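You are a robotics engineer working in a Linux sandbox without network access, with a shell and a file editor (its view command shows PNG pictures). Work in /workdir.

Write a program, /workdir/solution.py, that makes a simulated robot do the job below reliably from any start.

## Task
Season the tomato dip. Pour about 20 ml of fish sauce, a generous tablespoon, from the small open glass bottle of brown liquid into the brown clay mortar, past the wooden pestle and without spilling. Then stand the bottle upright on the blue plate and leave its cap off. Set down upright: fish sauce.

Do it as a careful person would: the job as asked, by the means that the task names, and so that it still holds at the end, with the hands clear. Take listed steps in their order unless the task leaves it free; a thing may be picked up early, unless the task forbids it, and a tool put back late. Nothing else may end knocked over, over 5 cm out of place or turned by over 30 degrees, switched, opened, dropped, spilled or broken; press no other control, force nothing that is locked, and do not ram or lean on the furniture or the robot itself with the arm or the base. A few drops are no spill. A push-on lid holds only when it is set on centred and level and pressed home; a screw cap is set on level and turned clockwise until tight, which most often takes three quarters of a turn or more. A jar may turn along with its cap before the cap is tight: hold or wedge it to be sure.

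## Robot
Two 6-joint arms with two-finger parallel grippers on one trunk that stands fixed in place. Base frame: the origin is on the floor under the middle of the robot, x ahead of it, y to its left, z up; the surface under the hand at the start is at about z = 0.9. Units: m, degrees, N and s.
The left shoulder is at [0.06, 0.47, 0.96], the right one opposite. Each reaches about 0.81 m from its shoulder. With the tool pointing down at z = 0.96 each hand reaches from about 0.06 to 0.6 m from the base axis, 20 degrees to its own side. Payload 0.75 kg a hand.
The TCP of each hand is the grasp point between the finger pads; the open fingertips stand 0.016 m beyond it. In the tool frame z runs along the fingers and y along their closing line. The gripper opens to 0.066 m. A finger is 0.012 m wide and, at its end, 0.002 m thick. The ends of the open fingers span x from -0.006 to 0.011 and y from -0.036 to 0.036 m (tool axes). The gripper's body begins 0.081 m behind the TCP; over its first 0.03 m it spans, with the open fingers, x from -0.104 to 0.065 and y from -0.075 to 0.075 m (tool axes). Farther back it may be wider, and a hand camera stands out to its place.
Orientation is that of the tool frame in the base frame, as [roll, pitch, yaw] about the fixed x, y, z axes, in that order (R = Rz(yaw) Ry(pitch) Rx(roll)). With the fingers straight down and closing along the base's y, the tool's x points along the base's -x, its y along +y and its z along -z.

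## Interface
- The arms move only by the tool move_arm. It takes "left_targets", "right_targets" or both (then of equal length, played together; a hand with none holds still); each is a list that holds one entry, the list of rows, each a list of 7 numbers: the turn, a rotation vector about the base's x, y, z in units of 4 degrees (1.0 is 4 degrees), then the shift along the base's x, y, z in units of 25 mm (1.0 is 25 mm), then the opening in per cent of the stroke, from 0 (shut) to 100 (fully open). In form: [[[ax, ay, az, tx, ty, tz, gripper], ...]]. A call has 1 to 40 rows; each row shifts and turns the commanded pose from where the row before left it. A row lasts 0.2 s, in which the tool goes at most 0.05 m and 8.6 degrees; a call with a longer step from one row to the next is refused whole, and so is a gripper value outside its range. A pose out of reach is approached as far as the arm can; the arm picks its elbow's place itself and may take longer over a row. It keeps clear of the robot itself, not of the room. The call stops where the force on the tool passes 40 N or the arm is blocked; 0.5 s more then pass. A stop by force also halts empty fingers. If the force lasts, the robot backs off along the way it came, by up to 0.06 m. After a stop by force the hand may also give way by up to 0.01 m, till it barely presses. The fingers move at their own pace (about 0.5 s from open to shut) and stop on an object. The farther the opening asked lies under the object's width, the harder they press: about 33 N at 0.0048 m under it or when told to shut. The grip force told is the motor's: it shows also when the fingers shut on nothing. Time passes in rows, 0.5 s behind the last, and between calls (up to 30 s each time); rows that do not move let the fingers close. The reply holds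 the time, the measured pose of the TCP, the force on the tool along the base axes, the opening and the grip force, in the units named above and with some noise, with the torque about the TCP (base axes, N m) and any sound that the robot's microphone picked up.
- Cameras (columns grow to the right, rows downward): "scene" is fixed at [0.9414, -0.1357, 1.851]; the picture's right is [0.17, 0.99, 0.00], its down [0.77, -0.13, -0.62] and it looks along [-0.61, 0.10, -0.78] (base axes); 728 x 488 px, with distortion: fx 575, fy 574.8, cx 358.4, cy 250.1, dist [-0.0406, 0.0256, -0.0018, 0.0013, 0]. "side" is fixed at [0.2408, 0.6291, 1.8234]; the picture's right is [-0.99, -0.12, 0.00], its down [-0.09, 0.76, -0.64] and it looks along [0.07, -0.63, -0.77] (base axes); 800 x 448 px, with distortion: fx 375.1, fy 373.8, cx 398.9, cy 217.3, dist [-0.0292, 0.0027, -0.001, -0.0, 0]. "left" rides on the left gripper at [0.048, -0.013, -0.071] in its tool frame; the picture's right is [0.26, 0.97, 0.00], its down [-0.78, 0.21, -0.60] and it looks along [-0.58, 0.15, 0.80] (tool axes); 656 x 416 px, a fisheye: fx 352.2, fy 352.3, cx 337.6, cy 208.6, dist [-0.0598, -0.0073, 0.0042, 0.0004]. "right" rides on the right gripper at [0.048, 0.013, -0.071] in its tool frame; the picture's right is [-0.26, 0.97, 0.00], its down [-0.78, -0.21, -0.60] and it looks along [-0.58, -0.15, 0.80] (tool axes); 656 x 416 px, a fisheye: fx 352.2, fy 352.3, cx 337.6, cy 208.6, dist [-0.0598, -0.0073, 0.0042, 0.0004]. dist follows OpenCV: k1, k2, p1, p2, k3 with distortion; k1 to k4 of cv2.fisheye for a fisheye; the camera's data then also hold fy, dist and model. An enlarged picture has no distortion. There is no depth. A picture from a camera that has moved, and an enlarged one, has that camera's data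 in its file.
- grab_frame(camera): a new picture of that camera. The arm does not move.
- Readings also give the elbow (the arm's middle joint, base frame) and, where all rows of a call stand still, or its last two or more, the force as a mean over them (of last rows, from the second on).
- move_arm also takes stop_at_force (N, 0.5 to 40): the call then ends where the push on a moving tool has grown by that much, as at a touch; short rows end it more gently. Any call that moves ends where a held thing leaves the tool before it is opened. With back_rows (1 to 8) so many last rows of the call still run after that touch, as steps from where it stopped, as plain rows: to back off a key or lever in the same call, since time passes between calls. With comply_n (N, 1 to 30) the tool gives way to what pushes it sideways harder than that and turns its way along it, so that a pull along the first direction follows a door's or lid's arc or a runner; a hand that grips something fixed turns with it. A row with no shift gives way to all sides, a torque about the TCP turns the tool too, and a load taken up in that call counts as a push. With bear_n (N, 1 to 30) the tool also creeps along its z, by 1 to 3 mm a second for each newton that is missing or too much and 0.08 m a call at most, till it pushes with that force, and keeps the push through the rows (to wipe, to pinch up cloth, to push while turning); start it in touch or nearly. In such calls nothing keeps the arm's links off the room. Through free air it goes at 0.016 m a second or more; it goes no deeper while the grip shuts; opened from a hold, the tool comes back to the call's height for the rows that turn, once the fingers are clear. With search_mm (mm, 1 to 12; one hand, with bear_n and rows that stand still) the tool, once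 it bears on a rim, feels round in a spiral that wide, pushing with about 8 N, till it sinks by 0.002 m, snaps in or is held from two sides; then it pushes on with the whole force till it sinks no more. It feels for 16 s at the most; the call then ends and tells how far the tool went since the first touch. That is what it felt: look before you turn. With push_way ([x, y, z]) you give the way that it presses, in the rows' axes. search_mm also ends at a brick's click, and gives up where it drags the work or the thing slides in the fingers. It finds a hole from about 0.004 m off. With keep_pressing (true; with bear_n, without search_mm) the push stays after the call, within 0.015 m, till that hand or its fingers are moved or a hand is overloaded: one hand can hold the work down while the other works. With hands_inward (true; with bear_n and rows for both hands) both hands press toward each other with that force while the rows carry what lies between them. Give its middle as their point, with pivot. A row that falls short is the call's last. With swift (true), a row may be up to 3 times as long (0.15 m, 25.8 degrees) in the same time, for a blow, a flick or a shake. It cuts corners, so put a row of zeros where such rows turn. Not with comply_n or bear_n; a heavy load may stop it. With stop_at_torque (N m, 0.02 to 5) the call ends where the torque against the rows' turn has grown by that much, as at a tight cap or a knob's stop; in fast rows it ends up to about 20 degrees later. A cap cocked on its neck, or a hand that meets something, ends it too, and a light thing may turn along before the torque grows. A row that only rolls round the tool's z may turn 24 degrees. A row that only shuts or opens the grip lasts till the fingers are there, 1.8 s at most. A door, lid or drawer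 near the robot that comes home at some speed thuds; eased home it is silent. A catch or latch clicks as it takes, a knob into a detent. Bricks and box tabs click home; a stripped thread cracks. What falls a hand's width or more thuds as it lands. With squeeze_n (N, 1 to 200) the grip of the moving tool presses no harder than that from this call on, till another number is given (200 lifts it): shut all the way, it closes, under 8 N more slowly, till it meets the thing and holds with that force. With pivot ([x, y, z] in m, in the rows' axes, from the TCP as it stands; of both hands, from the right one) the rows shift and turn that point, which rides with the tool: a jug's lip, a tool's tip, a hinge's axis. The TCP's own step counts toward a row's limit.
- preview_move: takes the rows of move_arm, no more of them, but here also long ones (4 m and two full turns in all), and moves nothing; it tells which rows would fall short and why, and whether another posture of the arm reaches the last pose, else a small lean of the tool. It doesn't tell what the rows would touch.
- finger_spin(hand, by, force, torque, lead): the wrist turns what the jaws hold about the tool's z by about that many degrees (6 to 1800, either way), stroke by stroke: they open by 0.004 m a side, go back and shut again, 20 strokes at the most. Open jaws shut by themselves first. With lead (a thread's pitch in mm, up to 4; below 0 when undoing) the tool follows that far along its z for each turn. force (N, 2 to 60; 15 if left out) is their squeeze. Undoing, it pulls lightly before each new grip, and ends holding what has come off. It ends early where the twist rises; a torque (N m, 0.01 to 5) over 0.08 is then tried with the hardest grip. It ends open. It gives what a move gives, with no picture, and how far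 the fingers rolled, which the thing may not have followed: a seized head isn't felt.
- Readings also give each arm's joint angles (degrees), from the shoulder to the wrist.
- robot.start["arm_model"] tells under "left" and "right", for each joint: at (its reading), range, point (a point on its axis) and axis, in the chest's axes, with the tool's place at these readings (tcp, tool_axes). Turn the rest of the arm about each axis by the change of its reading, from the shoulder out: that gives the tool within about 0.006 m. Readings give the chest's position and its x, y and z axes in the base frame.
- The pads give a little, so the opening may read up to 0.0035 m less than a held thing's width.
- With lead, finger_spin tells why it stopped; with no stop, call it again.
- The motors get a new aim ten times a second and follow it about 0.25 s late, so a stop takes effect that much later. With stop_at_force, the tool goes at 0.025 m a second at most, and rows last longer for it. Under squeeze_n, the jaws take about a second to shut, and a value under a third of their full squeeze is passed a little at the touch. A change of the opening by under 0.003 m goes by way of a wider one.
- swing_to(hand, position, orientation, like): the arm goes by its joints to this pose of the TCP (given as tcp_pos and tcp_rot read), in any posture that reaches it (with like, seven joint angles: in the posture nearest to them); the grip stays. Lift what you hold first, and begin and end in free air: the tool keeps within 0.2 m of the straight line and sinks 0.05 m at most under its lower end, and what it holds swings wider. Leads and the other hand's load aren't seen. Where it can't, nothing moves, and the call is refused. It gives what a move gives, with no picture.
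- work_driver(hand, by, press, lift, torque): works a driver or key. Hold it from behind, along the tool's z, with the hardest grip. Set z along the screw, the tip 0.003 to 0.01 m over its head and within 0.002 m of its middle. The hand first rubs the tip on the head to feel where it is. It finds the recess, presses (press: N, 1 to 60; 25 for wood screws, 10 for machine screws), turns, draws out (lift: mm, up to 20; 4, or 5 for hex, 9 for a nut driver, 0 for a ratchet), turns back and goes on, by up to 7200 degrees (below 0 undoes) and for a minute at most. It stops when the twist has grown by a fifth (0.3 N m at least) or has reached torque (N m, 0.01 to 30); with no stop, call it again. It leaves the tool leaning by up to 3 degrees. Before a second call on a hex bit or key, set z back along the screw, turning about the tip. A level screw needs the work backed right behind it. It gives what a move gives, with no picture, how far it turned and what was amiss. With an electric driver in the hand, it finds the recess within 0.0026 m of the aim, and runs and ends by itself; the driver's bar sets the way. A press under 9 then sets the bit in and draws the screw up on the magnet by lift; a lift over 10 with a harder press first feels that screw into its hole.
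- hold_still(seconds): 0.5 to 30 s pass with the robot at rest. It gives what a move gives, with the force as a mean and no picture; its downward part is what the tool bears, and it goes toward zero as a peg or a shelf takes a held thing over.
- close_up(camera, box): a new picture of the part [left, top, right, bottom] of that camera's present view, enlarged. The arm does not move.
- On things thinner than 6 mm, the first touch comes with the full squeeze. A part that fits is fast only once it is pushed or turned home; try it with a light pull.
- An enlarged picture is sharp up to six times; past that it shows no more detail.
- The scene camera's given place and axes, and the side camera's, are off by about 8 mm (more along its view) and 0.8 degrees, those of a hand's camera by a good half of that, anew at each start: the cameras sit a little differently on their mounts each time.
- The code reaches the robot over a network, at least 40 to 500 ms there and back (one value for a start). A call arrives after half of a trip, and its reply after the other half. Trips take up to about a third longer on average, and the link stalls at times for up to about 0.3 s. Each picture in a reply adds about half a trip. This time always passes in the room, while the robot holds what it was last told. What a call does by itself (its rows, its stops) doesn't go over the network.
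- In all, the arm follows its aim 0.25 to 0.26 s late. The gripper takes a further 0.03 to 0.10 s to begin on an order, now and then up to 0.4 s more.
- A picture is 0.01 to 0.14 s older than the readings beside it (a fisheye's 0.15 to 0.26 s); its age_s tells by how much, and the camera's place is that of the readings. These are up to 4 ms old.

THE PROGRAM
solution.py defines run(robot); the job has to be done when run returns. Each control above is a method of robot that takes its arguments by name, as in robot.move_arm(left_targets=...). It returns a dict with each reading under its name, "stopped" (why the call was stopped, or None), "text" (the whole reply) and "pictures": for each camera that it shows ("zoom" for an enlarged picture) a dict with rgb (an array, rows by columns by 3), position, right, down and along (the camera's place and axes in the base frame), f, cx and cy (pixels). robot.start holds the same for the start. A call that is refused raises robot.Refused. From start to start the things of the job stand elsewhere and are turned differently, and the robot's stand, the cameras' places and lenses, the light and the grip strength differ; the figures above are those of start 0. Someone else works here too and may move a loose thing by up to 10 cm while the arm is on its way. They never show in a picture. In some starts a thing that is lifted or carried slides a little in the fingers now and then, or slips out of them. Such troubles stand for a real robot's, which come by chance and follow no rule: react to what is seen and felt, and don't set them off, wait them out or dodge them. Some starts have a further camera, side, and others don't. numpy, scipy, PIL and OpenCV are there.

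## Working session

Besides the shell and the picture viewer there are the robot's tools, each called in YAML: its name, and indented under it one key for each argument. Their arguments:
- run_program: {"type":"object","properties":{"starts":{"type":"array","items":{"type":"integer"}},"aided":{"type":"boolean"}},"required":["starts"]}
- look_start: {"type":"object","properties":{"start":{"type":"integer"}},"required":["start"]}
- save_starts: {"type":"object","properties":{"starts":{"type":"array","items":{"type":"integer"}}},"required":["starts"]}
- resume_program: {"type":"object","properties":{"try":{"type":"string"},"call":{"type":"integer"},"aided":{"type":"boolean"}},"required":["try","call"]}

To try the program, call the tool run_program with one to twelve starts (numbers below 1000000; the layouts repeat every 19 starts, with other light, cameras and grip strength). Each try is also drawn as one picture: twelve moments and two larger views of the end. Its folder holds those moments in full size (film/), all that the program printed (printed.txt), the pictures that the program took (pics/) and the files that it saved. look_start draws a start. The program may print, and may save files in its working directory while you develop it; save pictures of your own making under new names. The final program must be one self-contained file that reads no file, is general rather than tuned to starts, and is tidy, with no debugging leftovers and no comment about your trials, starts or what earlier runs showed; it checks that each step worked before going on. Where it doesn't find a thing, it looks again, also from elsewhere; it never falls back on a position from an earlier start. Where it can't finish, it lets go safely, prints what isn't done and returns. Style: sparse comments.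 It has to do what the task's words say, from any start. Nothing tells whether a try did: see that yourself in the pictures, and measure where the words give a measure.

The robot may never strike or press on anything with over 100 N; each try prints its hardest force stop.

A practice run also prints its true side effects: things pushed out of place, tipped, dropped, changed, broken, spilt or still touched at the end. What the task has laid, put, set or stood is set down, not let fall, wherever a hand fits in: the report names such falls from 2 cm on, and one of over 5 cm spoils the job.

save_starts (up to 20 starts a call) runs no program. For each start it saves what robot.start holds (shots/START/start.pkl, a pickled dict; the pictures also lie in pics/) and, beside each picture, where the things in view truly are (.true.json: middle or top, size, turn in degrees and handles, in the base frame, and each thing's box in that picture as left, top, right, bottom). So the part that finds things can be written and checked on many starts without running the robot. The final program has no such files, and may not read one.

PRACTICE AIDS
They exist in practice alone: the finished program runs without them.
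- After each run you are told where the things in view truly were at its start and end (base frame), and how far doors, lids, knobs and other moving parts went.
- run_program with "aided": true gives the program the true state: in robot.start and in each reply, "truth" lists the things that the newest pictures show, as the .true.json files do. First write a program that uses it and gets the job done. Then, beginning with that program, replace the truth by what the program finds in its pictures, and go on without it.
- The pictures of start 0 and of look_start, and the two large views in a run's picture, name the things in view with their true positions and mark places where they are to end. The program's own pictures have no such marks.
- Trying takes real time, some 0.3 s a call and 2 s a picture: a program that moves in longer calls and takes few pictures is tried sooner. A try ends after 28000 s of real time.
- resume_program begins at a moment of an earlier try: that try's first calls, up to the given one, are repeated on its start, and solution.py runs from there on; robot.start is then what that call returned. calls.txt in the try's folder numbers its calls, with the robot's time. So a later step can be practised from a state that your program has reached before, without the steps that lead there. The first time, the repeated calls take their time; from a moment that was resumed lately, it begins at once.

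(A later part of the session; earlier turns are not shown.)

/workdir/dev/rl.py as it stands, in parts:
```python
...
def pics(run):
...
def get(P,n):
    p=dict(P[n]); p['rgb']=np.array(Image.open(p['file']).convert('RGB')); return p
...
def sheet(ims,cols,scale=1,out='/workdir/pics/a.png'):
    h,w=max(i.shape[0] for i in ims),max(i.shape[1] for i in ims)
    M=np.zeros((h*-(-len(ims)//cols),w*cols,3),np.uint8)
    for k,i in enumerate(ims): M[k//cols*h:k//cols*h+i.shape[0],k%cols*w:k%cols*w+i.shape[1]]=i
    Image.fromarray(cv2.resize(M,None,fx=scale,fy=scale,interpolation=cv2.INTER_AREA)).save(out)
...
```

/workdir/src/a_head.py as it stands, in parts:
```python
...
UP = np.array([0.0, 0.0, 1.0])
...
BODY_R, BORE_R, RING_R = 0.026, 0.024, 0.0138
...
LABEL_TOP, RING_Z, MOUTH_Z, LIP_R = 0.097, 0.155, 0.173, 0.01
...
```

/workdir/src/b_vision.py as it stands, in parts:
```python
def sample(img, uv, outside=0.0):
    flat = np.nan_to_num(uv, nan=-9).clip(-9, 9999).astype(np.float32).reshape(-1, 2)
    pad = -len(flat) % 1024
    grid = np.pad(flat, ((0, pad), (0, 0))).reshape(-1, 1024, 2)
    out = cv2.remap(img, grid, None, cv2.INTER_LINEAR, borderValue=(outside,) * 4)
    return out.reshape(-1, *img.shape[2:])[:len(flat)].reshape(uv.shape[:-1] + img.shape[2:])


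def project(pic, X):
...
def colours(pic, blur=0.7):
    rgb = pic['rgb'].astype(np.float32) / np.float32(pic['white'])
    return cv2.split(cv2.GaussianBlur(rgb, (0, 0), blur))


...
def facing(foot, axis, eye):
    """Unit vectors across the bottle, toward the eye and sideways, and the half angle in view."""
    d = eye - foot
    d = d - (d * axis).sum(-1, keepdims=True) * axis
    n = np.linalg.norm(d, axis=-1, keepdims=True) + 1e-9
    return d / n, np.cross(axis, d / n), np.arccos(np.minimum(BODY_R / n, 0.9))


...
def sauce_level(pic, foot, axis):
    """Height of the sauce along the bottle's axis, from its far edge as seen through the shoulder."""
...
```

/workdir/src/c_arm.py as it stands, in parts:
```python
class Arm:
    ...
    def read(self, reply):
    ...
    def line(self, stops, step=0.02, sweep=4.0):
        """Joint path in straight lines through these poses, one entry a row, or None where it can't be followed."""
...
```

```bash
cd /workdir && cat src/d_job.py src/z_run.py
```

```text
def bottle_balls(foot, axis):
    return np.array([[*(foot + z * axis), r] for z, r in (
        (0.024, 0.03), (0.05, 0.029), (0.08, 0.029), (0.105, 0.026), (0.135, 0.018), (0.163, 0.015))])


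def gap_between(a, b):
    return (cdist(a[:, :3], b[:, :3]) - a[:, 3:] - b[:, 3]).min()


def overall(margins):
    """One mark for a set of margins, led by the smallest; below zero none will do."""
    margins = np.array(margins)
    return -np.log(np.exp(-3 * margins).mean()) / 3 if margins.min() > 0 else -np.inf


class Job:
    def __init__(self, robot):
        self.robot = robot
        self.arms = [Arm(robot, 'left'), Arm(robot, 'right')]
        self.eyes = {arm: Camera(robot, arm.hand, arm) for arm in self.arms}
        self.fixed = [Camera(robot, name) for name in ('scene', 'side') if name in robot.start['pictures']]
        self.counter = COUNTER
        self.bottle = self.mortar = self.plate = self.pestle = None
        self.arm = self.held = None
        self.poured, self.placed = 0.0, False

    def other(self, arm):
        return self.arms[arm is self.arms[0]]

    # Finding things

    def spot_bottle(self, camera, near, span, axis=UP):
        if max(span) > 0.07:
            near, span = search_bottle(camera.frame(), near, span, axis)[0], (0.015, 0.015, 0)
        pic = camera.zoom(near + 0.09 * axis, 0.1 + max(span))
        foot, axis = search_bottle(pic, near, span, axis, step=0.002)
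        foot, _, fits = fit_bottle(pic, foot, axis, 1.0, (0.01, 0.01, 0.0003))
        return foot, max(fits[2], fits.mean()) * (fits[2] > 0.3)

    @staticmethod
    def spot_mortar(camera, near, span):
        return find_mortar(camera.frame(), near, span)

    @staticmethod
    def spot_plate(camera, near, span):
        return find_plate(camera.frame(), near, span)

    def locate(self, name, near=WORK_MIDDLE, span=WORK_SPAN):
        """Where the bottle, mortar or plate stands: from the fixed cameras, else from a free hand's."""
        spot, near = getattr(self, 'spot_' + name), np.array([*near[:2], self.counter])
        sightings = []
        for camera in itertools.chain(self.fixed, self.other_views(near)):
            sightings.append(spot(camera, near, span))
            place, seen = max(sightings, key=lambda s: s[1])
            if seen > (0.6 if len(sightings) < len(self.fixed) else 0.35):
                setattr(self, name, place)
                return place
        raise Failed(f'the {name} was not found')

    def locate_again(self, name):
        self.locate(name, getattr(self, name), (0.15, 0.15, 0))

    def has_moved(self, name):
        """Look again with the hand in the way: only a clear shift replaces what is known."""
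        before = getattr(self, name)
        self.locate_again(name)
        if np.linalg.norm(getattr(self, name) - before) > 0.022:
            return True
        setattr(self, name, before)
        return False

    def other_views(self, place):
        for arm in sorted(self.arms, key=lambda a: np.linalg.norm(a.shoulder - place)):
            if arm is not self.arm or self.held is None:
                for _ in self.viewpoints(arm, place + 0.08 * UP, (0.42, 0.5), [self.body(self.other(arm))], 2):
                    yield self.eyes[arm]

    def locate_pestle(self):
        azimuths = np.arange(0, 360, 5)
        scores = sum(pestle_scores(pic, find_mortar(pic, self.mortar, (0.06, 0.06, 0))[0], azimuths)
                     for pic in (camera.posed(camera.wide) for camera in self.fixed))
        self.pestle = azimuths[scores.argmax()]

    def align_cameras(self, foot, axis):
        """Shift the fixed cameras so that they see the bottle where the hand has it."""
        for camera in self.fixed:
            seen_at, seen = self.spot_bottle(camera, foot, (0.06, 0.06, 0), axis)
            camera.aligned = seen > 0.35
            if camera.aligned:
                camera.place = camera.place + foot - seen_at
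        self.fixed.sort(key=lambda camera: not camera.aligned)

    def sight(self, arm, foot, axis, span):
        """The bottle's foot and axis from the arm's own camera, or None."""
        eye = self.eyes[arm]
        for reach, step in ((0.016, 0.002), (span, 0.004)):
            pic = eye.frame() if reach > 0.05 else eye.zoom(foot + 0.115 * axis, 0.055 + reach)
            near, leaning = search_bottle(pic, foot, (reach, reach, min(reach, 0.04)), axis, (-6, -3, 0, 3, 6), step)
            near, leaning, fits = fit_bottle(pic, near, leaning, 6.0)
            if fits[1] > 0.45 and fits[2] > 0.3:
                return near, leaning
        return None

    # Planning

    def load(self, arm):
        return [bottle_balls(*self.held)] if arm is self.arm and self.held else []

    def body(self, arm):
        return arm.balls(arm.q, self.load(arm))

    def pestle_balls(self):
        return np.column_stack([pestle_axis(self.mortar, self.pestle, 12), [PESTLE_R] * 12])

    def clearance(self, balls, others=()):
        X, r = balls[:, :3], balls[:, 3]
        floor, gaps = self.counter, [gap_between(balls, other) for other in others]
        if self.plate is not None:
            floor = floor + PLATE_RIM * (np.linalg.norm((X - self.plate)[:, :2], axis=1) < PLATE_R + 0.5 * r)
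        if self.pestle is not None:
            d = X - self.mortar
            beside = np.hypot(d[:, 0], d[:, 1]) - np.interp(d[:, 2], (0, 0.11), (MORTAR_FOOT_R, MORTAR_R))
            gaps += [(np.hypot(beside.clip(0), (d[:, 2] - MORTAR_H).clip(0)) - r).min(),
                     gap_between(balls, self.pestle_balls())]
        return min((X[:, 2] - floor - r).min() + 0.01, *gaps)

    def rate(self, arm, poses, load=(), margins=()):
        margins = list(margins)
        for p, R in poses:
            q = arm.ik(p, R)
            if q is None or arm.freedom(q) < 0 or q[3] * q[4] * arm.shoulder[1] < 0:
                return -np.inf
            margins += [arm.freedom(q), (self.clearance(arm.balls(q, load)) - 0.005) / 0.025]
        return overall(margins)

    def in_hand(self):
        """The bottle's foot and axis in tool axes, as it is or will be held."""
        return self.held or (-GRIP_Z * side_grip(0)[2], side_grip(0)[2])

    def upright(self, azimuth):
        R = side_grip(azimuth)
        return turn_onto(R @ self.in_hand()[1], UP) @ R

    def plan_stand(self, arm, foot, give=0.0):
        """Mark, foot and hand azimuth for the bottle standing here, or up to give nearer to the arm."""
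        plans, nearer = [], unit((arm.shoulder - foot) * [1, 1, 0])
        for azimuth, short in itertools.product(range(-90, 91, 5), np.arange(0, give + 0.001, 0.01)):
            R = self.upright(azimuth)
            p = foot + short * nearer - R @ self.in_hand()[0]
            mark = self.rate(arm, [(p, R), (p + 0.04 * UP, R), (p - STANDOFF * R[:, 2], R)])
            plans.append((mark - 15 * short, foot + short * nearer, azimuth))
        return max(plans, key=lambda plan: plan[0])

    def pour_poses(self, bearing, azimuth, way, height):
        """From upright beside the mortar to tipped over it; from the third on, only the wrist rolls."""
        foot, axis = self.in_hand()
        rolled = [self.upright(azimuth) @ turn(UP, way * roll) for roll in (0, 34, 68, 96, 90)]
        forward = unit(rolled[-1] @ axis * [1, 1, 0])
        mouth = self.mortar + AIM_R * heading(bearing) - 0.01 * forward + (MORTAR_H + height) * UP
        p = mouth - rolled[-1] @ (foot + MOUTH_Z * axis)
        return [(p - back * forward, R) for back, R in zip((0.11, 0.055, 0, 0), rolled)]

    def plan_pour(self, arm):
        plans, load = [], [bottle_balls(*self.in_hand())]
        for bearing in range(0, 360, 20):
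            stream = np.array([[*(self.mortar + AIM_R * heading(bearing) + z * UP), 0] for z in (0.07, 0.12, 0.17, 0.22)])
            past_pestle = gap_between(stream, self.pestle_balls()) / 0.035
            if past_pestle > 0.8:
                for plan in itertools.product([bearing], range(-70, 71, 10), (1, -1), (0.07, 0.085, 0.1)):
                    poses = self.pour_poses(*plan)
                    detour = 3 * np.linalg.norm((poses[0][0] - self.bottle)[:2]) + 40 * (plan[3] - 0.07)
                    plans.append((self.rate(arm, poses, load, [past_pestle]) - detour, plan))
        return max(plans, key=lambda plan: plan[0])

    def choose_arm(self):
        options = []
        for arm, branch in itertools.product(self.arms, (1, -1)):
            arm.work_branch = branch
            to_plate = max(self.plan_stand(arm, self.plate + PLATE_FLOOR * UP, 0.02)[0], -1)
            marks = [self.plan_stand(arm, self.bottle)[0], self.plan_pour(arm)[0], to_plate]
            options.append((np.minimum(marks, 1.2) @ [1, 2, 1], arm, branch))
        mark, arm, arm.work_branch = max(options, key=lambda option: option[0])
        if mark == -np.inf:
            raise Failed('no arm reaches both bottle and mortar')
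        return arm

    # Moving

    def swing(self, arm, q, others):
        """Go by the joints if the way is clear."""
        gaps = [self.clearance(arm.balls(step), others) for step in np.linspace(arm.q, q, 25)]
        if min(gaps) < min(0.04, gaps[0] - 0.002, gaps[-1] - 0.002):
            return False
        try:
            arm.swing(q)
        except self.robot.Refused:
            return False
        return True

    def travel(self, arm, p, R):
        """Go straight if the way is clear, else over the top."""
        others = [] if self.held else [bottle_balls(self.bottle, UP)]
        top = max(arm.p[2], p[2])
        overs = [[(np.r_[arm.p[:2], z], arm.R), (np.r_[p[:2], z], R)] for z in top + np.arange(0, 0.26, 0.05)]
        for via in [[], overs[0][:1]] + overs:
            path = arm.line(via + [(p, R)])
            if path is not None:
                gaps = [self.clearance(arm.balls(q, self.load(arm)), others) for q in [arm.q] + path]
                if min(gaps) > min(0.02, gaps[0] - 0.004, gaps[-1] - 0.004):
                    arm.follow(path)
                    return arm.go(p, R)
        raise Failed('no clear way for the hand')

    def viewpoints(self, arm, target, distances, others, count):
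        """Swing the arm's camera to one place after another from where it looks down on the target."""
        views, used = [], []
        for bearing, roll, distance, branch in itertools.product(range(0, 360, 20), range(0, 360, 20), distances, (1, -1)):
            eye = target + distance * unit(heading(bearing) + 1.3 * UP)
            q = arm.ik(*self.eyes[arm].tool_pose(eye, target, roll), branch)
            if q is not None and arm.freedom(q) > 0:
                line = np.column_stack([np.linspace(eye, target, 8)[:-2], [0] * 6])
                views.append((overall([arm.freedom(q), (self.clearance(arm.balls(q), others) - 0.03) / 0.03,
                                       gap_between(line, others[0][:len(arm.HAND)]) / 0.04]), bearing, q))
        for mark, bearing, q in sorted(views, key=lambda view: -view[0]):
            if len(used) < count and mark > 0 and all(abs(bearing - b) > 20 for b in used) and self.swing(arm, q, others):
                used.append(bearing)
                yield

    def go_home(self, arm):
        others = [self.body(self.other(arm))] + ([] if self.held else [bottle_balls(self.bottle, UP)])
        for _ in range(5):
            if self.swing(arm, arm.home, others):
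                return
            arm.go(arm.p + 0.04 * UP - 0.02 * arm.R[:, 2], arm.R, 0.02)

    # Taking and putting

    def standoff(self, arm):
        mark, _, azimuth = self.plan_stand(arm, self.bottle)
        if mark == -np.inf:
            raise Failed('the bottle is out of reach')
        R = side_grip(azimuth)
        return self.bottle + GRIP_Z * UP - STANDOFF * R[:, 2], R

    def get_ready(self, arm):
        p, R = self.standoff(arm)
        for height in np.arange(0.13, 0.35, 0.04):
            q = arm.ik(p + height * UP, R)
            if q is not None and self.swing(arm, q, [bottle_balls(self.bottle, UP), self.body(self.other(arm))]):
                return
        raise Failed('no clear way to the bottle')

    def close_in(self, arm):
        """Bring the open fingers round the bottle, guided by the hand camera. False if it isn't where it was."""
        p, R = self.standoff(arm)
        self.travel(arm, p, R)
        for gap, slack in ((STANDOFF, 0.02), (0.06, 0.02), (0.028, 0.012), (0, 0.008)):
            if gap < STANDOFF:
                arm.go(self.bottle + GRIP_Z * UP - gap * R[:, 2], R, 0.002, step=0.012)
            seen = self.sight(arm, self.bottle, UP, 0.12)
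            if seen is None or angle_between(seen[1], UP) > 12:
                self.back_off(arm, STANDOFF - gap)
                self.locate_again('bottle')
                return False
            error = turn_onto(seen[1], UP) if gap > 0.05 else np.eye(3)
            arm.retrim(error)
            before, self.bottle = self.bottle, arm.p + error @ (seen[0] - arm.p)
            if np.linalg.norm((self.bottle - before)[:2]) > slack:
                self.back_off(arm, STANDOFF - gap)
                self.counter = self.bottle[2]
                self.align_cameras(self.bottle, UP)
                self.locate_again('mortar')
                return False
        return True

    def back_off(self, arm, distance):
        if distance:
            arm.go(arm.p - distance * arm.R[:, 2], arm.R, 0.02, step=0.012)

    def check_hold(self):
        """Measure how the bottle sits in the fingers."""
        arm, (foot, axis) = self.arm, self.in_hand()
        seen = self.sight(arm, arm.p + arm.R @ foot, arm.R @ axis, 0.04) if arm.width > 0.042 else None
        self.held = seen and ((seen[0] - arm.p) @ arm.R, seen[1] @ arm.R)
        return bool(self.held)

    def pick(self, arm):
        self.arm = arm
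        self.get_ready(arm)
        self.locate_again('bottle')
        for _ in range(6):
            if not self.close_in(arm):
                continue
            self.counter = self.bottle[2]
            self.align_cameras(self.bottle, UP)
            arm.grip(0)
            arm.go(arm.p + 0.035 * UP, arm.R, 0.01, step=0.008)
            if self.check_hold():
                return
            arm.grip(100)
            self.back_off(arm, STANDOFF)
            self.locate_again('bottle')
        raise Failed('the bottle could not be picked up')

    def hover(self, foot, azimuth):
        R = self.upright(azimuth)
        self.travel(self.arm, foot + 0.035 * UP - R @ self.held[0], R)

    def set_down(self, foot, azimuth):
        """Lower the bottle till the hand no longer follows, let go and draw back."""
        arm, R = self.arm, self.upright(azimuth)
        p = foot - R @ self.held[0]
        arm.go(p + 0.018 * UP, R, 0.002, step=0.006)
        shortfall = 0.0
        while shortfall < 0.005:
            height = arm.p[2]
            if height < p[2] - 0.03:
                raise Failed('the bottle met no support')
            arm.follow(arm.line([(np.r_[p[:2], height - 0.004], R)], step=0.002))
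            shortfall = max(0.0, shortfall + 0.003 - (height - arm.p[2]))
        self.bottle = arm.p + arm.R @ self.held[0]
        arm.follow(arm.line([(arm.p + 0.002 * UP, arm.R)]))
        arm.grip(100)
        self.held = None
        self.back_off(arm, STANDOFF)
        seen = self.sight(arm, self.bottle, UP, 0.05)
        if seen is None or angle_between(seen[1], UP) > 12:
            raise Failed('the bottle is not seen standing')

    def stand_on_plate(self):
        for _ in range(5):
            self.locate_again('plate')
            mark, foot, azimuth = self.plan_stand(self.arm, self.plate + PLATE_FLOOR * UP, 0.02)
            if mark == -np.inf:
                raise Failed('the plate is out of reach')
            self.hover(foot, azimuth)
            if not self.check_hold():
                raise Failed('the bottle slipped out')
            if not self.has_moved('plate'):
                self.set_down(foot, azimuth)
                self.placed = True
                return
        raise Failed('the plate keeps moving')

    # Pouring

    def level(self):
        """Height of the sauce in the upright bottle, seen by the free hand; None if it doesn't show."""
        arm, eye = self.arm, self.eyes[self.other(self.arm)]
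        foot, axis = arm.p + arm.R @ self.held[0], arm.R @ self.held[1]
        foot = search_bottle(eye.frame(), foot, (0.06, 0.06, 0.03), axis, step=0.004)[0]
        pic = eye.zoom(foot + 0.085 * axis, 0.085)
        foot, axis = search_bottle(pic, foot, (0.03, 0.03, 0.04), axis, (-6, -3, 0, 3, 6))
        foot, axis, fits = fit_bottle(pic, foot, axis, 6.0)
        edge = sauce_level(pic, foot, axis) if fits[2] > 0.6 and fits[0] + fits[1] > 0.15 else None
        return edge[0] if edge and edge[1] > 0.008 else None

    def tilt(self):
        return angle_between(self.arm.R @ self.held[1], UP)

    def roll(self, way, steps):
        """Roll the wrist by these degrees, one a row."""
        self.arm.follow([self.arm.q + np.r_[np.zeros(5), way * total] for total in np.cumsum(steps)])

    def flows(self):
        arm, (foot, axis) = self.arm, self.held
        lip = arm.p + arm.R @ (foot + MOUTH_Z * axis) - LIP_R * UP
        first, second = (self.eyes[arm].zoom(lip - 0.02 * UP, 0.05) for _ in range(2))
        return stream_shows(first, second, lip)

    def pour(self, plan, begin, extra, rows):
        """Tip till the sauce starts, a little farther for some rows, and back. Returns the tilt it started at."""
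        arm, way, poses = self.arm, plan[2], self.pour_poses(*plan)
        arm.follow(arm.line(poses[1:3], sweep=5))
        arm.go(*poses[2])
        self.has_moved('mortar')
        for _ in range(2):
            need = begin - self.tilt()
            if need > 0.2:
                self.roll(way, np.diff(need * (1 - np.cos(np.linspace(0, np.pi, 3 + int(need)))) / 2))
        while self.flows() < 3:
            if self.tilt() > 97:
                break
            self.roll(way, [0.35, 0.35, 0])
        onset = self.tilt()
        self.roll(way, [extra / 2] * 2)
        self.roll(way, [0] * rows + [-4, -6, -6, -4] + [0] * 6)
        arm.follow(arm.line([poses[1], poses[0]], sweep=5))
        arm.go(*poses[0])
        self.robot.hold_still(seconds=1.5)
        return onset

    def dose(self):
        arm, free = self.arm, self.other(self.arm)
        self.locate_again('mortar')
        mark, plan = self.plan_pour(arm)
        poses = self.pour_poses(*plan)
        self.travel(arm, *poses[0])
        self.check_hold()
        sweep = np.vstack([arm.balls(arm.ik(*pose), self.load(arm)) for pose in poses])
        target = arm.p + arm.R @ (self.held[0] + 0.075 * self.held[1])
        for _ in self.viewpoints(free, target, (0.26, 0.32, 0.38), [sweep], 3):
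            full = self.level()
            if full:
                break
        begin = 80
        for extra, rows in TRIALS[int(self.plate[1] * 1e4) % 3]:
            onset = self.pour(plan, begin, extra, rows)
            before, self.poured = self.poured, (full - self.level()) * ML_PER_M
            print('POUR', begin, onset, extra, rows, 'ml', self.poured - before, self.poured)
            begin = onset + (self.poured - before) / 10 - 2
        self.go_home(free)

    def survey(self):
        self.locate('mortar')
        self.locate_pestle()
        self.locate('plate')
        self.locate('bottle')

    def do(self):
        self.survey()
        self.pick(self.choose_arm())
        self.dose()
        self.stand_on_plate()
        self.go_home(self.arm)


TRIALS = [[(2.0, 10), (1.0, 5), (1.5, 2)], [(2.5, 5), (1.5, 5), (0.5, 5)], [(1.5, 20), (2, 2), (1, 10)]]


def run(robot):
    Job(robot).do()
```

```bash
cd /workdir && ls runs dev && cat dev/hook.py dev/rl.py dev/t8.py dev/t7.py dev/fl.py
```

```text
dev:
base.py
e1.py
e2.py
e3.py
e4.py
fl.py
hook.py
kin.py
mock.py
mock2.py
mont.py
rl.py
t.py
t2.py
t3.py
t4.py
t5.py
t6.py
t7.py
t8.py
vis.py
vis2.py

runs:
002_start10
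002_start17
002_start4
003_start17
004_start17
005_start17
006_start21
006_start22
006_start23
008_start1
008_start17
008_start6
009_start1
009_start12
009_start19
009_start2
009_start26
009_start6


import pickle, traceback, time as _time
np.set_printoptions(precision=4, suppress=True, linewidth=200)
_LOG, _STATE = [], {'truth': {}, 't': 0, 'n': 0, 'depth': 0}


class _Spy:
    def __init__(s, robot):
        s._r, s.start, s.Refused = robot, robot.start, robot.Refused
        s._see(robot.start)

    def _see(s, r):
        for t in r.get('truth') or []:
            _STATE['truth'][t['name']] = t
        _STATE['t'] = r.get('time_s', _STATE['t'])

    def __getattr__(s, name):
        def call(**kw):
            _STATE['n'] += 1
            r = getattr(s._r, name)(**kw)
            s._see(r)
            _LOG.append((_STATE['n'], name, kw, {k: v for k, v in r.items() if k != 'pictures'}))
            if r.get('stopped') or 'sound' in r:
                print('   !!', _STATE['n'], name, r.get('stopped'), r.get('sound'))
            return r
        return call


def _short(x):
    if isinstance(x, (Arm,)): return x.hand
    if isinstance(x, Camera): return x.name
    if isinstance(x, dict): return 'pic'
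    if isinstance(x, Job): return ''
    if isinstance(x, (tuple, list)): return '(' + ' '.join(map(_short, x)) + ')'
    if isinstance(x, np.ndarray): return str(x) if x.size <= 6 else 'M'
    if isinstance(x, float): return f'{x:.4f}'
    return str(x)


def _true(name):
    t = _STATE['truth'].get(name)
    return f" TRUE {t['centre']} tilt {t['tilt']} z {t['foot_top_z']}" if t else ''


def _trace(owner, name, after=None, args=True):
    f = owner[name] if isinstance(owner, dict) else getattr(owner, name)

    def g(*a, **k):
        out = f(*a, **k)
        print(f"[{_STATE['n']:3d} {_STATE['t']:5.1f}] {name} {_short(a) if args else ''} -> {_short(out)}", after(*a) if after else '')
        return out
    if isinstance(owner, dict): owner[name] = g
    else: setattr(owner, name, g)


_B = 'fish sauce bottle'
_NAMES = {'bottle': _B, 'mortar': 'clay mortar', 'plate': 'dinner plate'}
_posed = Camera.posed
_PICS = {}
def _posed2(self, pic):
    out = _posed(self, pic)
    if pic is not self.wide: _PICS[_STATE['n']] = {k: v for k, v in out.items() if k != 'rgb'}
    return out
Camera.posed = _posed2
_fit = fit_bottle
def fit_bottle(pic, *a, **k):
    out = _fit(pic, *a, **k)
    _PICS.get(_STATE['n'], {})['fit'] = out
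    _STATE['fit'] = out[2]
    return out
for _n in ('find_mortar', 'find_plate', 'sauce_level'): _trace(globals(), _n, args=False)
_trace(Job, 'roll', lambda s, *a: f'tilt {s.tilt():.2f}', False)
_trace(Job, 'locate', lambda s, n, *a: _true(_NAMES[n]), False)
_trace(Job, 'spot_bottle', lambda s, c, *a: f"{c.name} {_STATE['fit']}", False)
_trace(Job, 'locate_pestle', lambda s: s.pestle)
_trace(Job, 'choose_arm', lambda s: [a.work_branch for a in s.arms])
_trace(Job, 'sight', lambda s, a, *r: f"{_STATE['fit']} tcp {a.p}" + _true(_B), False)
_trace(Job, 'close_in', lambda s, a: f"trim {np.degrees(Rot.from_matrix(a.trim).as_rotvec())}")
_trace(Job, 'check_hold', lambda s: f"{_short(s.held)} w {s.arm.width}")
_trace(Job, 'level', lambda s: f"{_STATE['fit']}" + _true(_B))
_trace(Job, 'flows', lambda s: f"tilt {s.tilt():.2f}" + _true(_B))
_trace(Job, 'set_down', lambda s, *a: f"at {s.bottle}")
_trace(Job, 'pour')
_trace(Arm, 'swing', lambda s, q: f"q {s.q}")
_run = run


def run(robot):
    import sys
    out, sys.stdout = sys.stdout, open('trace.txt', 'w', buffering=1)
    try:
        _run(_Spy(robot))
    except Exception:
        print(traceback.format_exc()[-400:])
    finally:
        print('END', _STATE['n'], _STATE['t'], 'cpu', _time.process_time())
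        pickle.dump((_LOG, _PICS), open('log.pkl', 'wb'))
        sys.stdout = out
        print(''.join(l for l in open('trace.txt') if not l.startswith('[')))
import pickle,glob,json,sys,os
from PIL import Image
for f in 'a_head b_vision'.split(): exec(open(f'/workdir/src/{f}.py').read())
np.set_printoptions(precision=4,suppress=True,linewidth=180)
def pics(run):
    d=glob.glob(f'/workdir/runs/*{run}')[0]
    log,P=pickle.load(open(d+'/log.pkl','rb'))
    fs=[f for f in sorted(glob.glob(d+'/pics/*.png'),key=lambda f:int(os.path.basename(f).split('_')[0])) if not os.path.basename(f).startswith('000')]
    assert len(fs)==len(P),(len(fs),len(P))
    calls={n:(name,kw,r) for n,name,kw,r in log}
    for (n,p),f in zip(sorted(P.items()),fs):
        p['file']=f; p['camera']=calls[n][1]['camera']; p['call']=calls[n][0]; p.pop('teal',None)
    return P
def get(P,n):
    p=dict(P[n]); p['rgb']=np.array(Image.open(p['file']).convert('RGB')); return p
def overlay(p,fit=None):
    im=p['rgb'].copy(); fit=fit or p.get('fit')
    if fit:
        X,*_=teal_edges(fit[0],fit[1],p['position'])
        for u in project(p,fit[0]+X): cv2.circle(im,tuple(int(round(x)) for x in u),1,(255,0,0),-1)
    return im
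def sheet(ims,cols,scale=1,out='/workdir/pics/a.png'):
    h,w=max(i.shape[0] for i in ims),max(i.shape[1] for i in ims)
    M=np.zeros((h*-(-len(ims)//cols),w*cols,3),np.uint8)
    for k,i in enumerate(ims): M[k//cols*h:k//cols*h+i.shape[0],k%cols*w:k%cols*w+i.shape[1]]=i
    Image.fromarray(cv2.resize(M,None,fx=scale,fy=scale,interpolation=cv2.INTER_AREA)).save(out)
if __name__=='__main__':
    ims=[]
    for a in sys.argv[3:]:
        run,ns=a.split(':'); P=pics(run)
        for n in ns.split(','):
            im=overlay(get(P,int(n))); cv2.putText(im,f'{run}:{n}',(4,16),0,.55,(255,0,255),2); ims.append(im)
    sheet(ims,int(sys.argv[1]),float(sys.argv[2]))
exec(open('/workdir/dev/rl.py').read().split("if __name__")[0])
ims=[]
for a in sys.argv[1:]:
  run,ns=a.split(':'); P=pics(run)
  for n in map(int,ns.split(',')):
    p=get(P,n); foot,axis,q=p['fit']
    u,v,_=facing(foot,axis,p['position'])
    an=np.radians(np.linspace(-70,70,180))[:,None]; out=BORE_R*(-np.cos(an)*u+np.sin(an)*v)
    zs=np.arange(0.11,0.035,-0.00015)
    im=sample(p['rgb'],project(p,foot+out+zs[:,None,None]*axis)).astype(np.float32)
    c=im/p['white']; red=(c[...,0]-c[...,1])/(c[...,0]+c[...,1]+10)
    a_=np.clip((im-im.mean())*3+128,0,255).astype(np.uint8); b_=cv2.cvtColor(np.clip(128+red*1200,0,255).astype(np.uint8),cv2.COLOR_GRAY2RGB)
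    im=np.vstack([a_,b_])
    for k in(0,1):
      for z in np.arange(.04,.11,.01): cv2.line(im,(0,int((.11-z)/.00015)+k*len(zs)),(10,int((.11-z)/.00015)+k*len(zs)),(255,255,0),1)
    cv2.putText(im,f'{run[2:]}:{n}',(12,14),0,.45,(255,0,255),1); ims.append(im)
    print(a,n,axis,q,'el',round(90-angle_between(p['position']-foot-.065*axis,axis),1),sauce_level(p,foot,axis))
sheet(ims,len(ims),1)
exec(open('/workdir/dev/rl.py').read().split("if __name__")[0])
ims=[]
for run,pairs in(('8_start6',[(81,82)]),('8_start17',[(74,75),(80,81),(106,107)])):
    P=pics(run)
    for m,n in pairs:
        A,B=get(P,m),get(P,n)
        a,b=(cv2.GaussianBlur(p['rgb'].astype(np.float32),(0,0),1.5) for p in(A,B))
        g=[cv2.cvtColor(p['rgb'],cv2.COLOR_RGB2GRAY).astype(np.float32) for p in(A,B)]
        print(run,m,cv2.phaseCorrelate(*g),a.mean()/b.mean(),A['f'],[P[k]['age_s'] for k in(m,n)])
        ims+=[B['rgb'],np.clip(128+4*(a-b),0,255).astype(np.uint8)]
sheet(ims,4,.62)
import sys,glob,re
for d in sorted(glob.glob(f'/workdir/runs/{sys.argv[1]}_*')):
    print(d.split('/')[-1]); s=''
    for l in open(d+'/trace.txt'):
        m=re.match(r'\[ *(\d+) +([\d.]+)\] flows \(\) -> ([\d.]+) tilt ([\d.]+)(?: TRUE.*tilt (\d+))?',l)
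        if m: s+=f" {float(m[4]):.1f}"+(f"({float(m[3]):.0f}#{m[1]})" if float(m[3])>0.5 else ''); tt=m[5]; t0=float(m[2])
        m=re.match(r'\[ *(\d+) +([\d.]+)\] roll.*tilt ([\d.]+)',l)
        if m and s.endswith(')') and float(m[3])>75: last=f' true {tt} -> {m[3]} +{float(m[2])-t0:.1f}s'
        m=re.match(r'\[ *(\d+) +([\d.]+)\] level \(\) -> (\S+)',l)
        if m: lv=f'L{m[1]}={m[3]}'
        if m and not s: print('  ',lv)
        if l.startswith('POUR'): w=l.split(); print('  ',s[-75:],last,'| x',w[3],'rows',w[4],lv,'ml %.1f'%float(w[6])); s=''
```

```bash
cd /workdir && ls runs/*9_start1* && cat runs/*009*start1/printed.txt | head -60; python3 dev/fl.py 009 | head -120
```

```text
runs/009_start1:
calls.txt
film
film.png
log.pkl
pics
printed.txt
solution.py
trace.txt

runs/009_start12:
calls.txt
film
film.png
log.pkl
pics
printed.txt
solution.py
trace.txt

runs/009_start19:
calls.txt
film
film.png
log.pkl
pics
printed.txt
solution.py
trace.txt
POUR 80 84.9235798170905 2.0 10 ml 20.62895400053188 20.62895400053188
POUR 84.98647521714369 86.33711751598092 1.0 5 ml -1.6286016316209313 19.00035236891095
POUR 84.17425735281883 87.37689007283504 1.5 2 ml 17.733662210983557 36.734014579894506
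ast):
  File "solution.py", line 1028, in run
    _run(_Spy(robot))
    ~~~~^^^^^^^^^^^^^
  File "solution.py", line 935, in run
    Job(robot).do()
    ~~~~~~~~~~~~~^^
  File "solution.py", line 927, in do
    self.stand_on_plate()
    ~~~~~~~~~~~~~~~~~~~^^
  File "solution.py", line 838, in stand_on_plate
    raise Failed('the plate is out of reach')
<run_path>.Failed: the plate is out of reach

END 136 165.8 cpu 8.446478469

009_start1
   L45=0.0687
    80.0 80.5 81.3 81.9 82.3 82.9 84.0 84.2 84.9(49#79)  true 84 -> 86.71 +1.7s | x 2.0 rows 10 L86=0.0573 ml 20.6
    85.2 85.9(1#96) 86.3(131#99)  true 86 -> 87.12 +1.7s | x 1.0 rows 5 L106=0.0582 ml -1.6
    84.3 85.2 86.2 86.3 87.4(275#124)  true 87 -> 88.87 +1.7s | x 1.5 rows 2 L134=0.0484 ml 17.7
009_start12
   L72=0.0714
    79.7 80.7 81.7(3#86) 82.1 82.9(6#92)  true 83 -> 84.16 +1.4s | x 1.5 rows 20 L99=0.0712 ml 0.4
    81.6 82.3(1#108) 82.9(1#111) 84.0 84.2 85.0(154#120)  true 86 -> 87.25 +1.4s | x 2 rows 2 L130=0.0631 ml 14.7
    84.2(6#139)  true 85 -> 85.12 +1.3s | x 1 rows 10 L149=0.0632 ml -0.2
009_start19
   L36=0.0691
    80.2 80.9 81.7 82.7 82.9 83.8 84.3(2#63) 85.4(193#66)  true 85 -> 87.82 +1.9s | x 2.5 rows 5 L73=0.0588 ml 18.6
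    85.8(1#82) 86.0 86.6(61#88)  true 86 -> 88.33 +1.9s | x 1.5 rows 5 L98=0.0536 ml 9.4
    85.5 86.5 87.3 87.6 88.3(333#118)  true 88 -> 88.63 +1.9s | x 0.5 rows 5 L125=0.0494 ml 7.6
009_start2
   L43=0.0697
    79.5 80.6 81.2 81.8 82.3 83.1 83.6 84.2 85.0(3#77)  true 84 -> 86.54 +1.5s | x 1.5 rows 20 L85=0.0623 ml 13.4
    84.7 85.3(1#96) 85.7(8#99)  true 85 -> 87.58 +1.6s | x 2 rows 2 L109=0.0596 ml 4.9
    84.6 85.2(1#122) 85.5(1#125) 86.1 86.9(94#131)  true 86 -> 88.12 +1.6s | x 1 rows 10 L138=0.0549 ml 8.5
009_start26
   L45=0.0705
    79.9 80.4 81.3 81.9 82.6(1#64) 83.5 84.1 84.8(30#73)  true 85 -> 85.53 +1.8s | x 1.5 rows 20 L81=0.0673 ml 5.8
    83.7 84.1 85.3 85.8(94#97)  true 85 -> 87.53 +1.8s | x 2 rows 2 L104=0.0630 ml 7.8
    84.5 85.3 86.1 86.7 87.4 87.8 88.8(168#129)  true 87 -> 89.51 +1.7s | x 1 rows 10 L138=0.0564 ml 11.9
009_start6
   L47=0.0696
    79.9 80.5 81.2 81.6 82.5 83.3 83.7 84.0 85.1(24#78)  true 85 -> 86.91 +1.5s | x 2.0 rows 10 L85=0.0619 ml 13.9
    84.2 85.2 85.7(1#98) 86.3 87.4(130#104)  true 87 -> 88.18 +1.5s | x 1.0 rows 5 L112=0.0548 ml 12.8
    86.7 87.7(36#122)  true 88 -> 89.01 +1.5s | x 1.5 rows 2 L129=0.0519 ml 5.2
```

```bash
cd /workdir && python3 dev/t8.py 9_start1:45,86,106,134 9_start19:36,73,98,125
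```

```text
9_start1:45,86,106,134 45 [-0.0734 -0.0897  0.9933] [0.5    0.1111 1.    ] el 51.6 (np.float64(0.06869999999999976), np.float64(0.043043280905112634))
9_start1:45,86,106,134 86 [-0.0847 -0.1088  0.9905] [0.4722 0.1111 1.    ] el 51.4 (np.float64(0.05729999999999984), np.float64(0.025107126890361542))
9_start1:45,86,106,134 106 [-0.0804 -0.109   0.9908] [0.4722 0.0833 1.    ] el 51.2 (np.float64(0.05819999999999983), np.float64(0.023899198393337425))
9_start1:45,86,106,134 134 [-0.0802 -0.0965  0.9921] [0.5278 0.0833 1.    ] el 51.9 (np.float64(0.04839999999999989), np.float64(0.02698439359373879))
9_start19:36,73,98,125 36 [ 0.0018 -0.0432  0.9991] [0.6389 0.5833 1.    ] el 53.6 (np.float64(0.06909999999999976), np.float64(0.05003870604559779))
9_start19:36,73,98,125 73 [ 0.0093 -0.0414  0.9991] [0.6389 0.6111 1.    ] el 53.5 (np.float64(0.058799999999999825), np.float64(0.04011022507329472))
9_start19:36,73,98,125 98 [ 0.0135 -0.0492  0.9987] [0.6389 0.6111 1.    ] el 52.8 (np.float64(0.053599999999999856), np.float64(0.03933379907684866))
9_start19:36,73,98,125 125 [ 0.0144 -0.0388  0.9991] [0.6389 0.6389 0.9643] el 53.7 (np.float64(0.04939999999999988), np.float64(0.053348438790999354))
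```

View /workdir/pics/a.png

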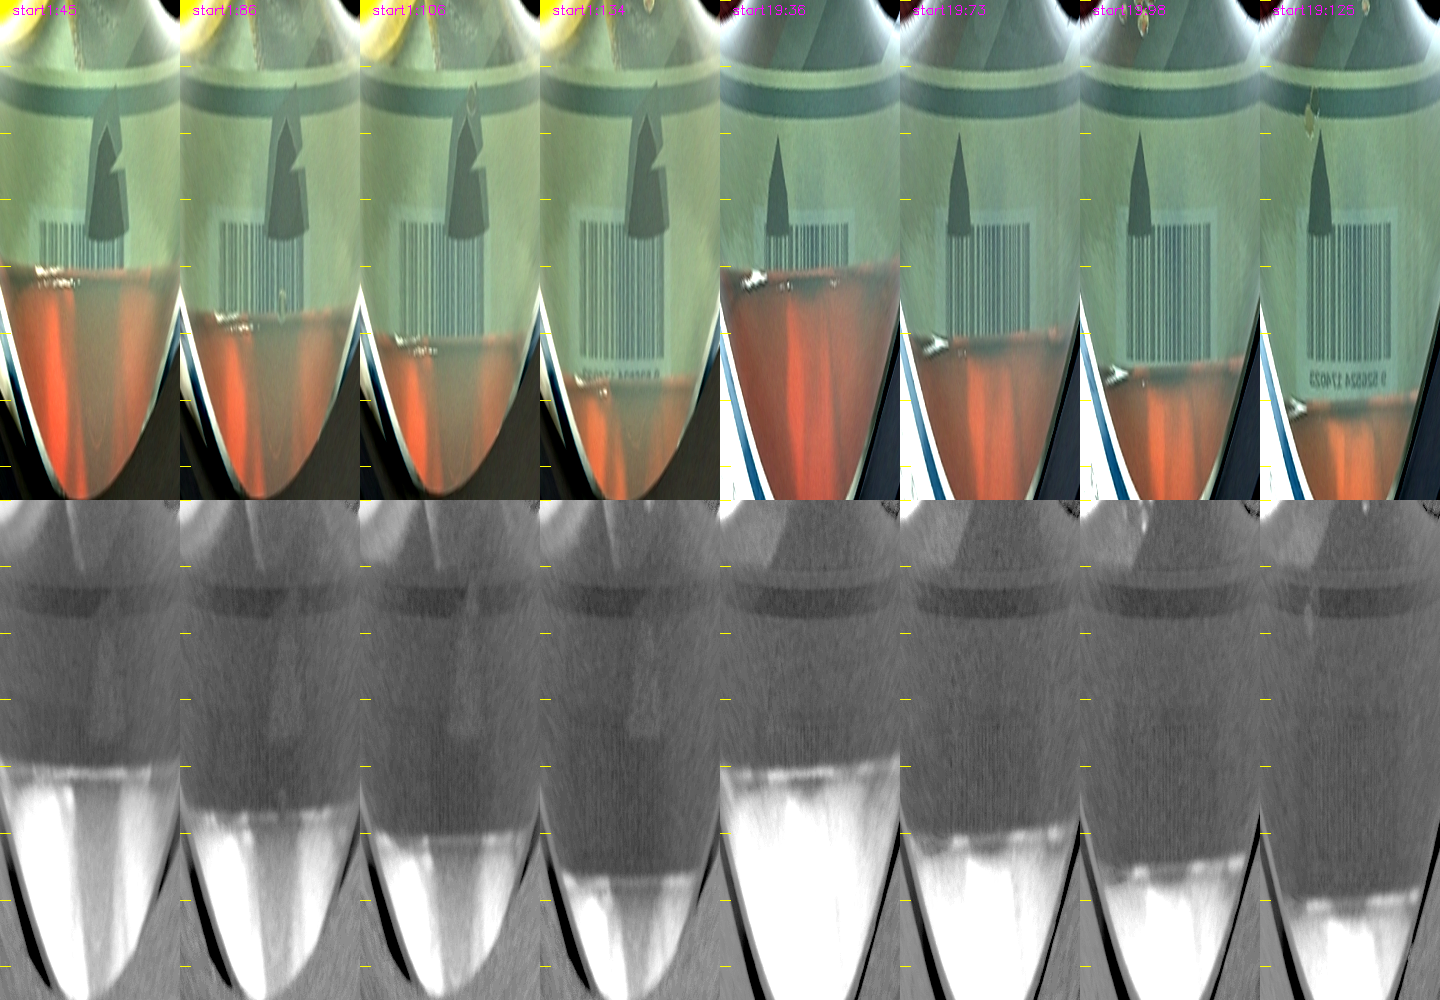

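```bash
cd /workdir && cat > dev/t9.py <<'EOF'
exec(open('/workdir/dev/rl.py').read().split("if __name__")[0])
import re
def sauce_level2(pic, foot, axis, show=False):
    r, g, b = colours(pic, 1.0)
    red = (r - g) / (r + g + 10)
    u, v, _ = facing(foot, axis, pic['position'])
    a = np.radians(np.linspace(-32, 32, 33))[:, None]
    out = BORE_R * (-np.cos(a) * u + np.sin(a) * v)
    levels = np.arange(0.085, 0.035, -0.0001)
    best = None
    for slope in np.radians(np.arange(-8, 9, 2)):
        z = levels[:, None] - out @ UP / (axis @ UP) + slope * (out @ v)
        X = foot + out + z[..., None] * axis
        ray = pic['position'] - X
        climb = (ray @ axis) / np.linalg.norm(np.cross(ray, axis), axis=-1)
        clear = z + climb * (BORE_R + BODY_R) * np.cos(a.T) > LABEL_TOP + 0.0015
        strip = np.where(clear, sample(red, project(pic, X), np.nan), np.nan)
        strip = strip[np.isfinite(strip).sum(1) >= 8]
        if len(strip) < 150: return None
        dry = np.nanmedian(strip[:80])
        wet = np.nanmean(np.clip((strip - dry - 0.008) / 0.016, 0, 1), 1)
        k = 12
        mean = np.convolve(wet, np.ones(k) / k, 'valid')
        rise = mean[k:] - mean[:-k]
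        i = rise.argmax()
        if best is None or rise[i] > best[1]:
            best = levels[i + k], rise[i], np.degrees(slope)
    return best
if __name__=='__main__':
  ims=[]
  for d in sorted(glob.glob('/workdir/runs/00[89]_*')):
    run=d.split('/')[-1]; P=pics(run)
    for l in open(d+'/trace.txt'):
        m=re.match(r'\[ *(\d+) +([\d.]+)\] level \(\) -> (\S+)',l)
        if not m: continue
        n=int(m[1]); p=get(P,n); foot,axis,q=p['fit']
        o=sauce_level(p,foot,axis); w=sauce_level2(p,foot,axis)
        print(run,n,np.array(o),np.array(w))
        u,v,_=facing(foot,axis,p['position'])
        an=np.radians(np.linspace(-50,50,110))[:,None]; out=BORE_R*(-np.cos(an)*u+np.sin(an)*v)
        zs=np.arange(0.085,0.04,-0.00015)
        im=sample(p['rgb'],project(p,foot+out+(zs[:,None]-out@UP/(axis@UP))[...,None]*axis)).astype(np.float32)
        im=np.clip((im-im.mean())*2.5+128,0,255).astype(np.uint8)
        if w:
            y=int((.085-w[0])/.00015); cv2.line(im,(45,y),(65,y),(0,0,255),1)
        cv2.putText(im,f'{run[2:3]}_{run[9:]}:{n}',(2,14),0,.45,(255,0,255),1); ims.append(im)
  sheet(ims,12,1)
EOF
python3 dev/t9.py
```

```text
Traceback (most recent call last):
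  File "/workdir/dev/t9.py", line 33, in <module>
    for l in open(d+'/trace.txt'):
             ~~~~^^^^^^^^^^^^^^^^
FileNotFoundError: [Errno 2] No such file or directory: '/workdir/runs/008_start1/trace.txt'
```

View /workdir/pics/a.png

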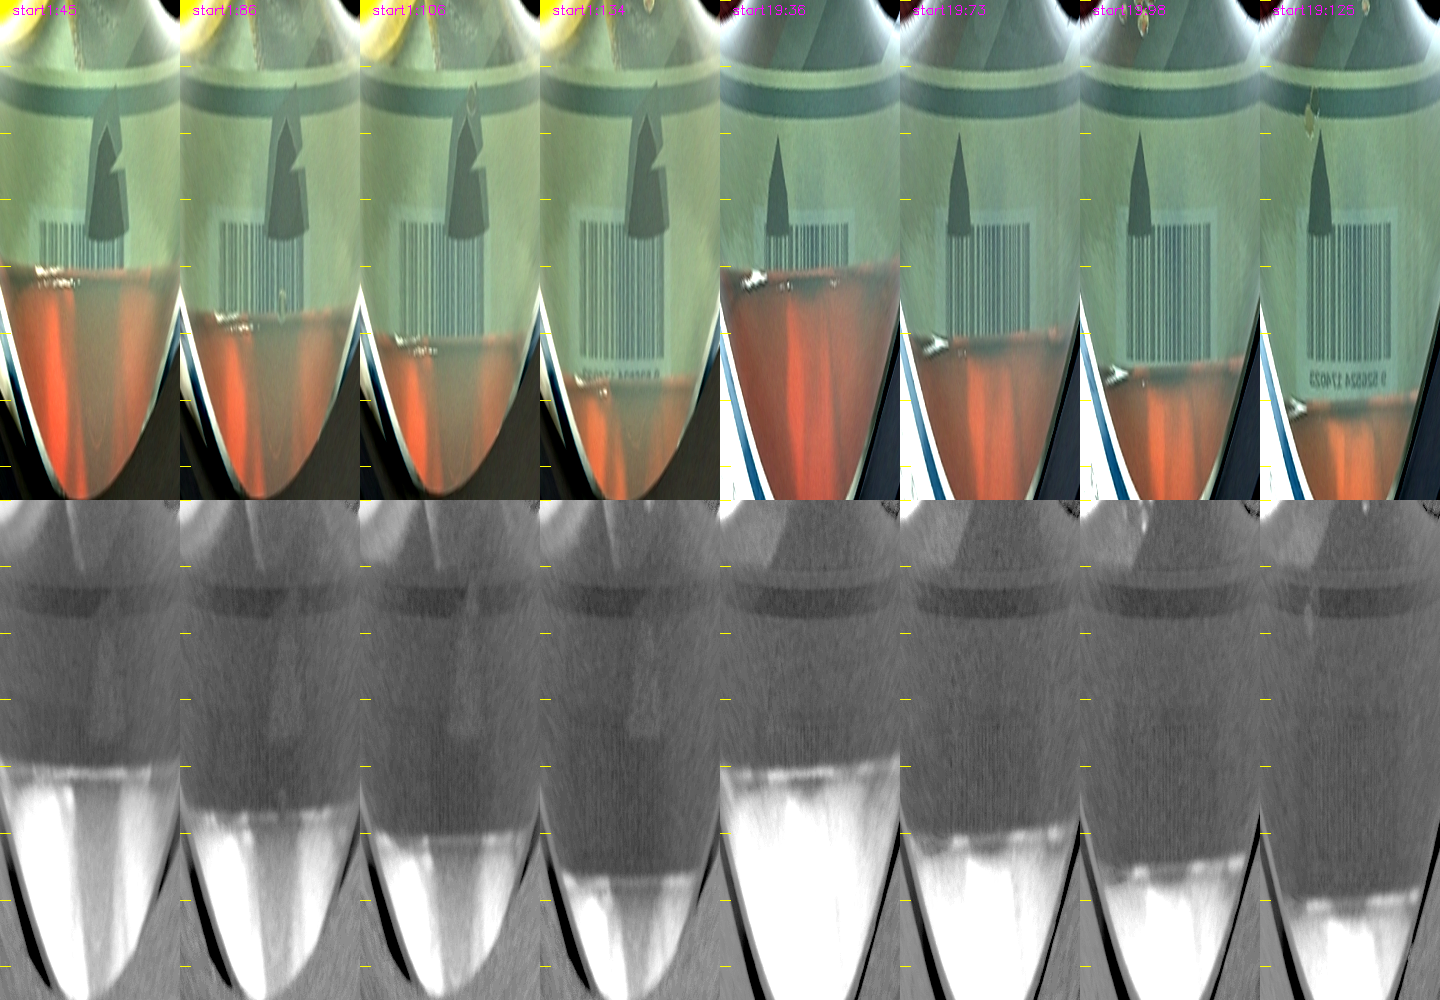

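```bash
cd /workdir && sed -i "s#for l in open(d+'/trace.txt'):#for l in open(d+('/trace.txt' if os.path.exists(d+'/trace.txt') else '/printed.txt')):#" dev/t9.py && python3 dev/t9.py
```

```text
008_start17 42 [0.0714 0.0184] [0.0712 0.7612 6.    ]
008_start17 45 [0.072  0.0319] [0.072 0.813 2.   ]
008_start17 87 [0.0686 0.0221] [0.0685 0.7725 4.    ]
008_start17 113 [0.0673 0.0317] [0.0671 0.8162 2.    ]
008_start6 67 [0.0698 0.0229] [ 0.0699  0.7578 -2.    ]
008_start6 88 [0.0697 0.0249] [ 0.0697  0.7713 -2.    ]
009_start1 45 [0.0687 0.043 ] [ 0.0691  0.8196 -6.    ]
009_start1 86 [0.0573 0.0251] [ 0.0618  0.6099 -6.    ]
009_start1 106 [0.0582 0.0239] [ 0.0581  0.7026 -6.    ]
009_start1 134 [0.0484 0.027 ] [ 0.0522  0.6302 -8.    ]
009_start12 72 [0.0714 0.0416] [0.0714 0.853  0.    ]
009_start12 99 [0.0712 0.0396] [0.0711 0.8452 0.    ]
009_start12 130 [0.0631 0.0255] [0.0627 0.7273 2.    ]
009_start12 149 [0.0632 0.0246] [0.063  0.7533 0.    ]
009_start19 36 [0.0691 0.05  ] [0.0693 0.839  0.    ]
009_start19 73 [0.0588 0.0401] [0.0594 0.7032 2.    ]
009_start19 98 [0.0536 0.0393] [0.0545 0.6377 4.    ]
009_start19 125 [0.0494 0.0533] [0.0499 0.626  2.    ]
009_start2 43 [0.0697 0.0394] [0.0696 0.8234 0.    ]
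009_start2 85 [0.0623 0.0273] [0.0621 0.7578 2.    ]
009_start2 109 [0.0596 0.0263] [0.0593 0.7662 2.    ]
009_start2 138 [0.0549 0.0283] [0.0547 0.7733 2.    ]
009_start26 45 [0.0705 0.0237] [0.0707 0.7358 2.    ]
009_start26 81 [0.0673 0.0253] [0.0675 0.7988 2.    ]
009_start26 104 [0.063  0.0286] [0.0629 0.8025 2.    ]
009_start26 138 [0.0564 0.0226] [0.0562 0.6703 0.    ]
009_start6 47 [0.0696 0.0235] [ 0.0697  0.7397 -2.    ]
009_start6 85 [0.0619 0.0251] [ 0.062   0.7802 -2.    ]
009_start6 112 [0.0548 0.0264] [ 0.0549  0.7916 -4.    ]
009_start6 129 [0.0519 0.0258] [ 0.0519  0.7837 -2.    ]
```

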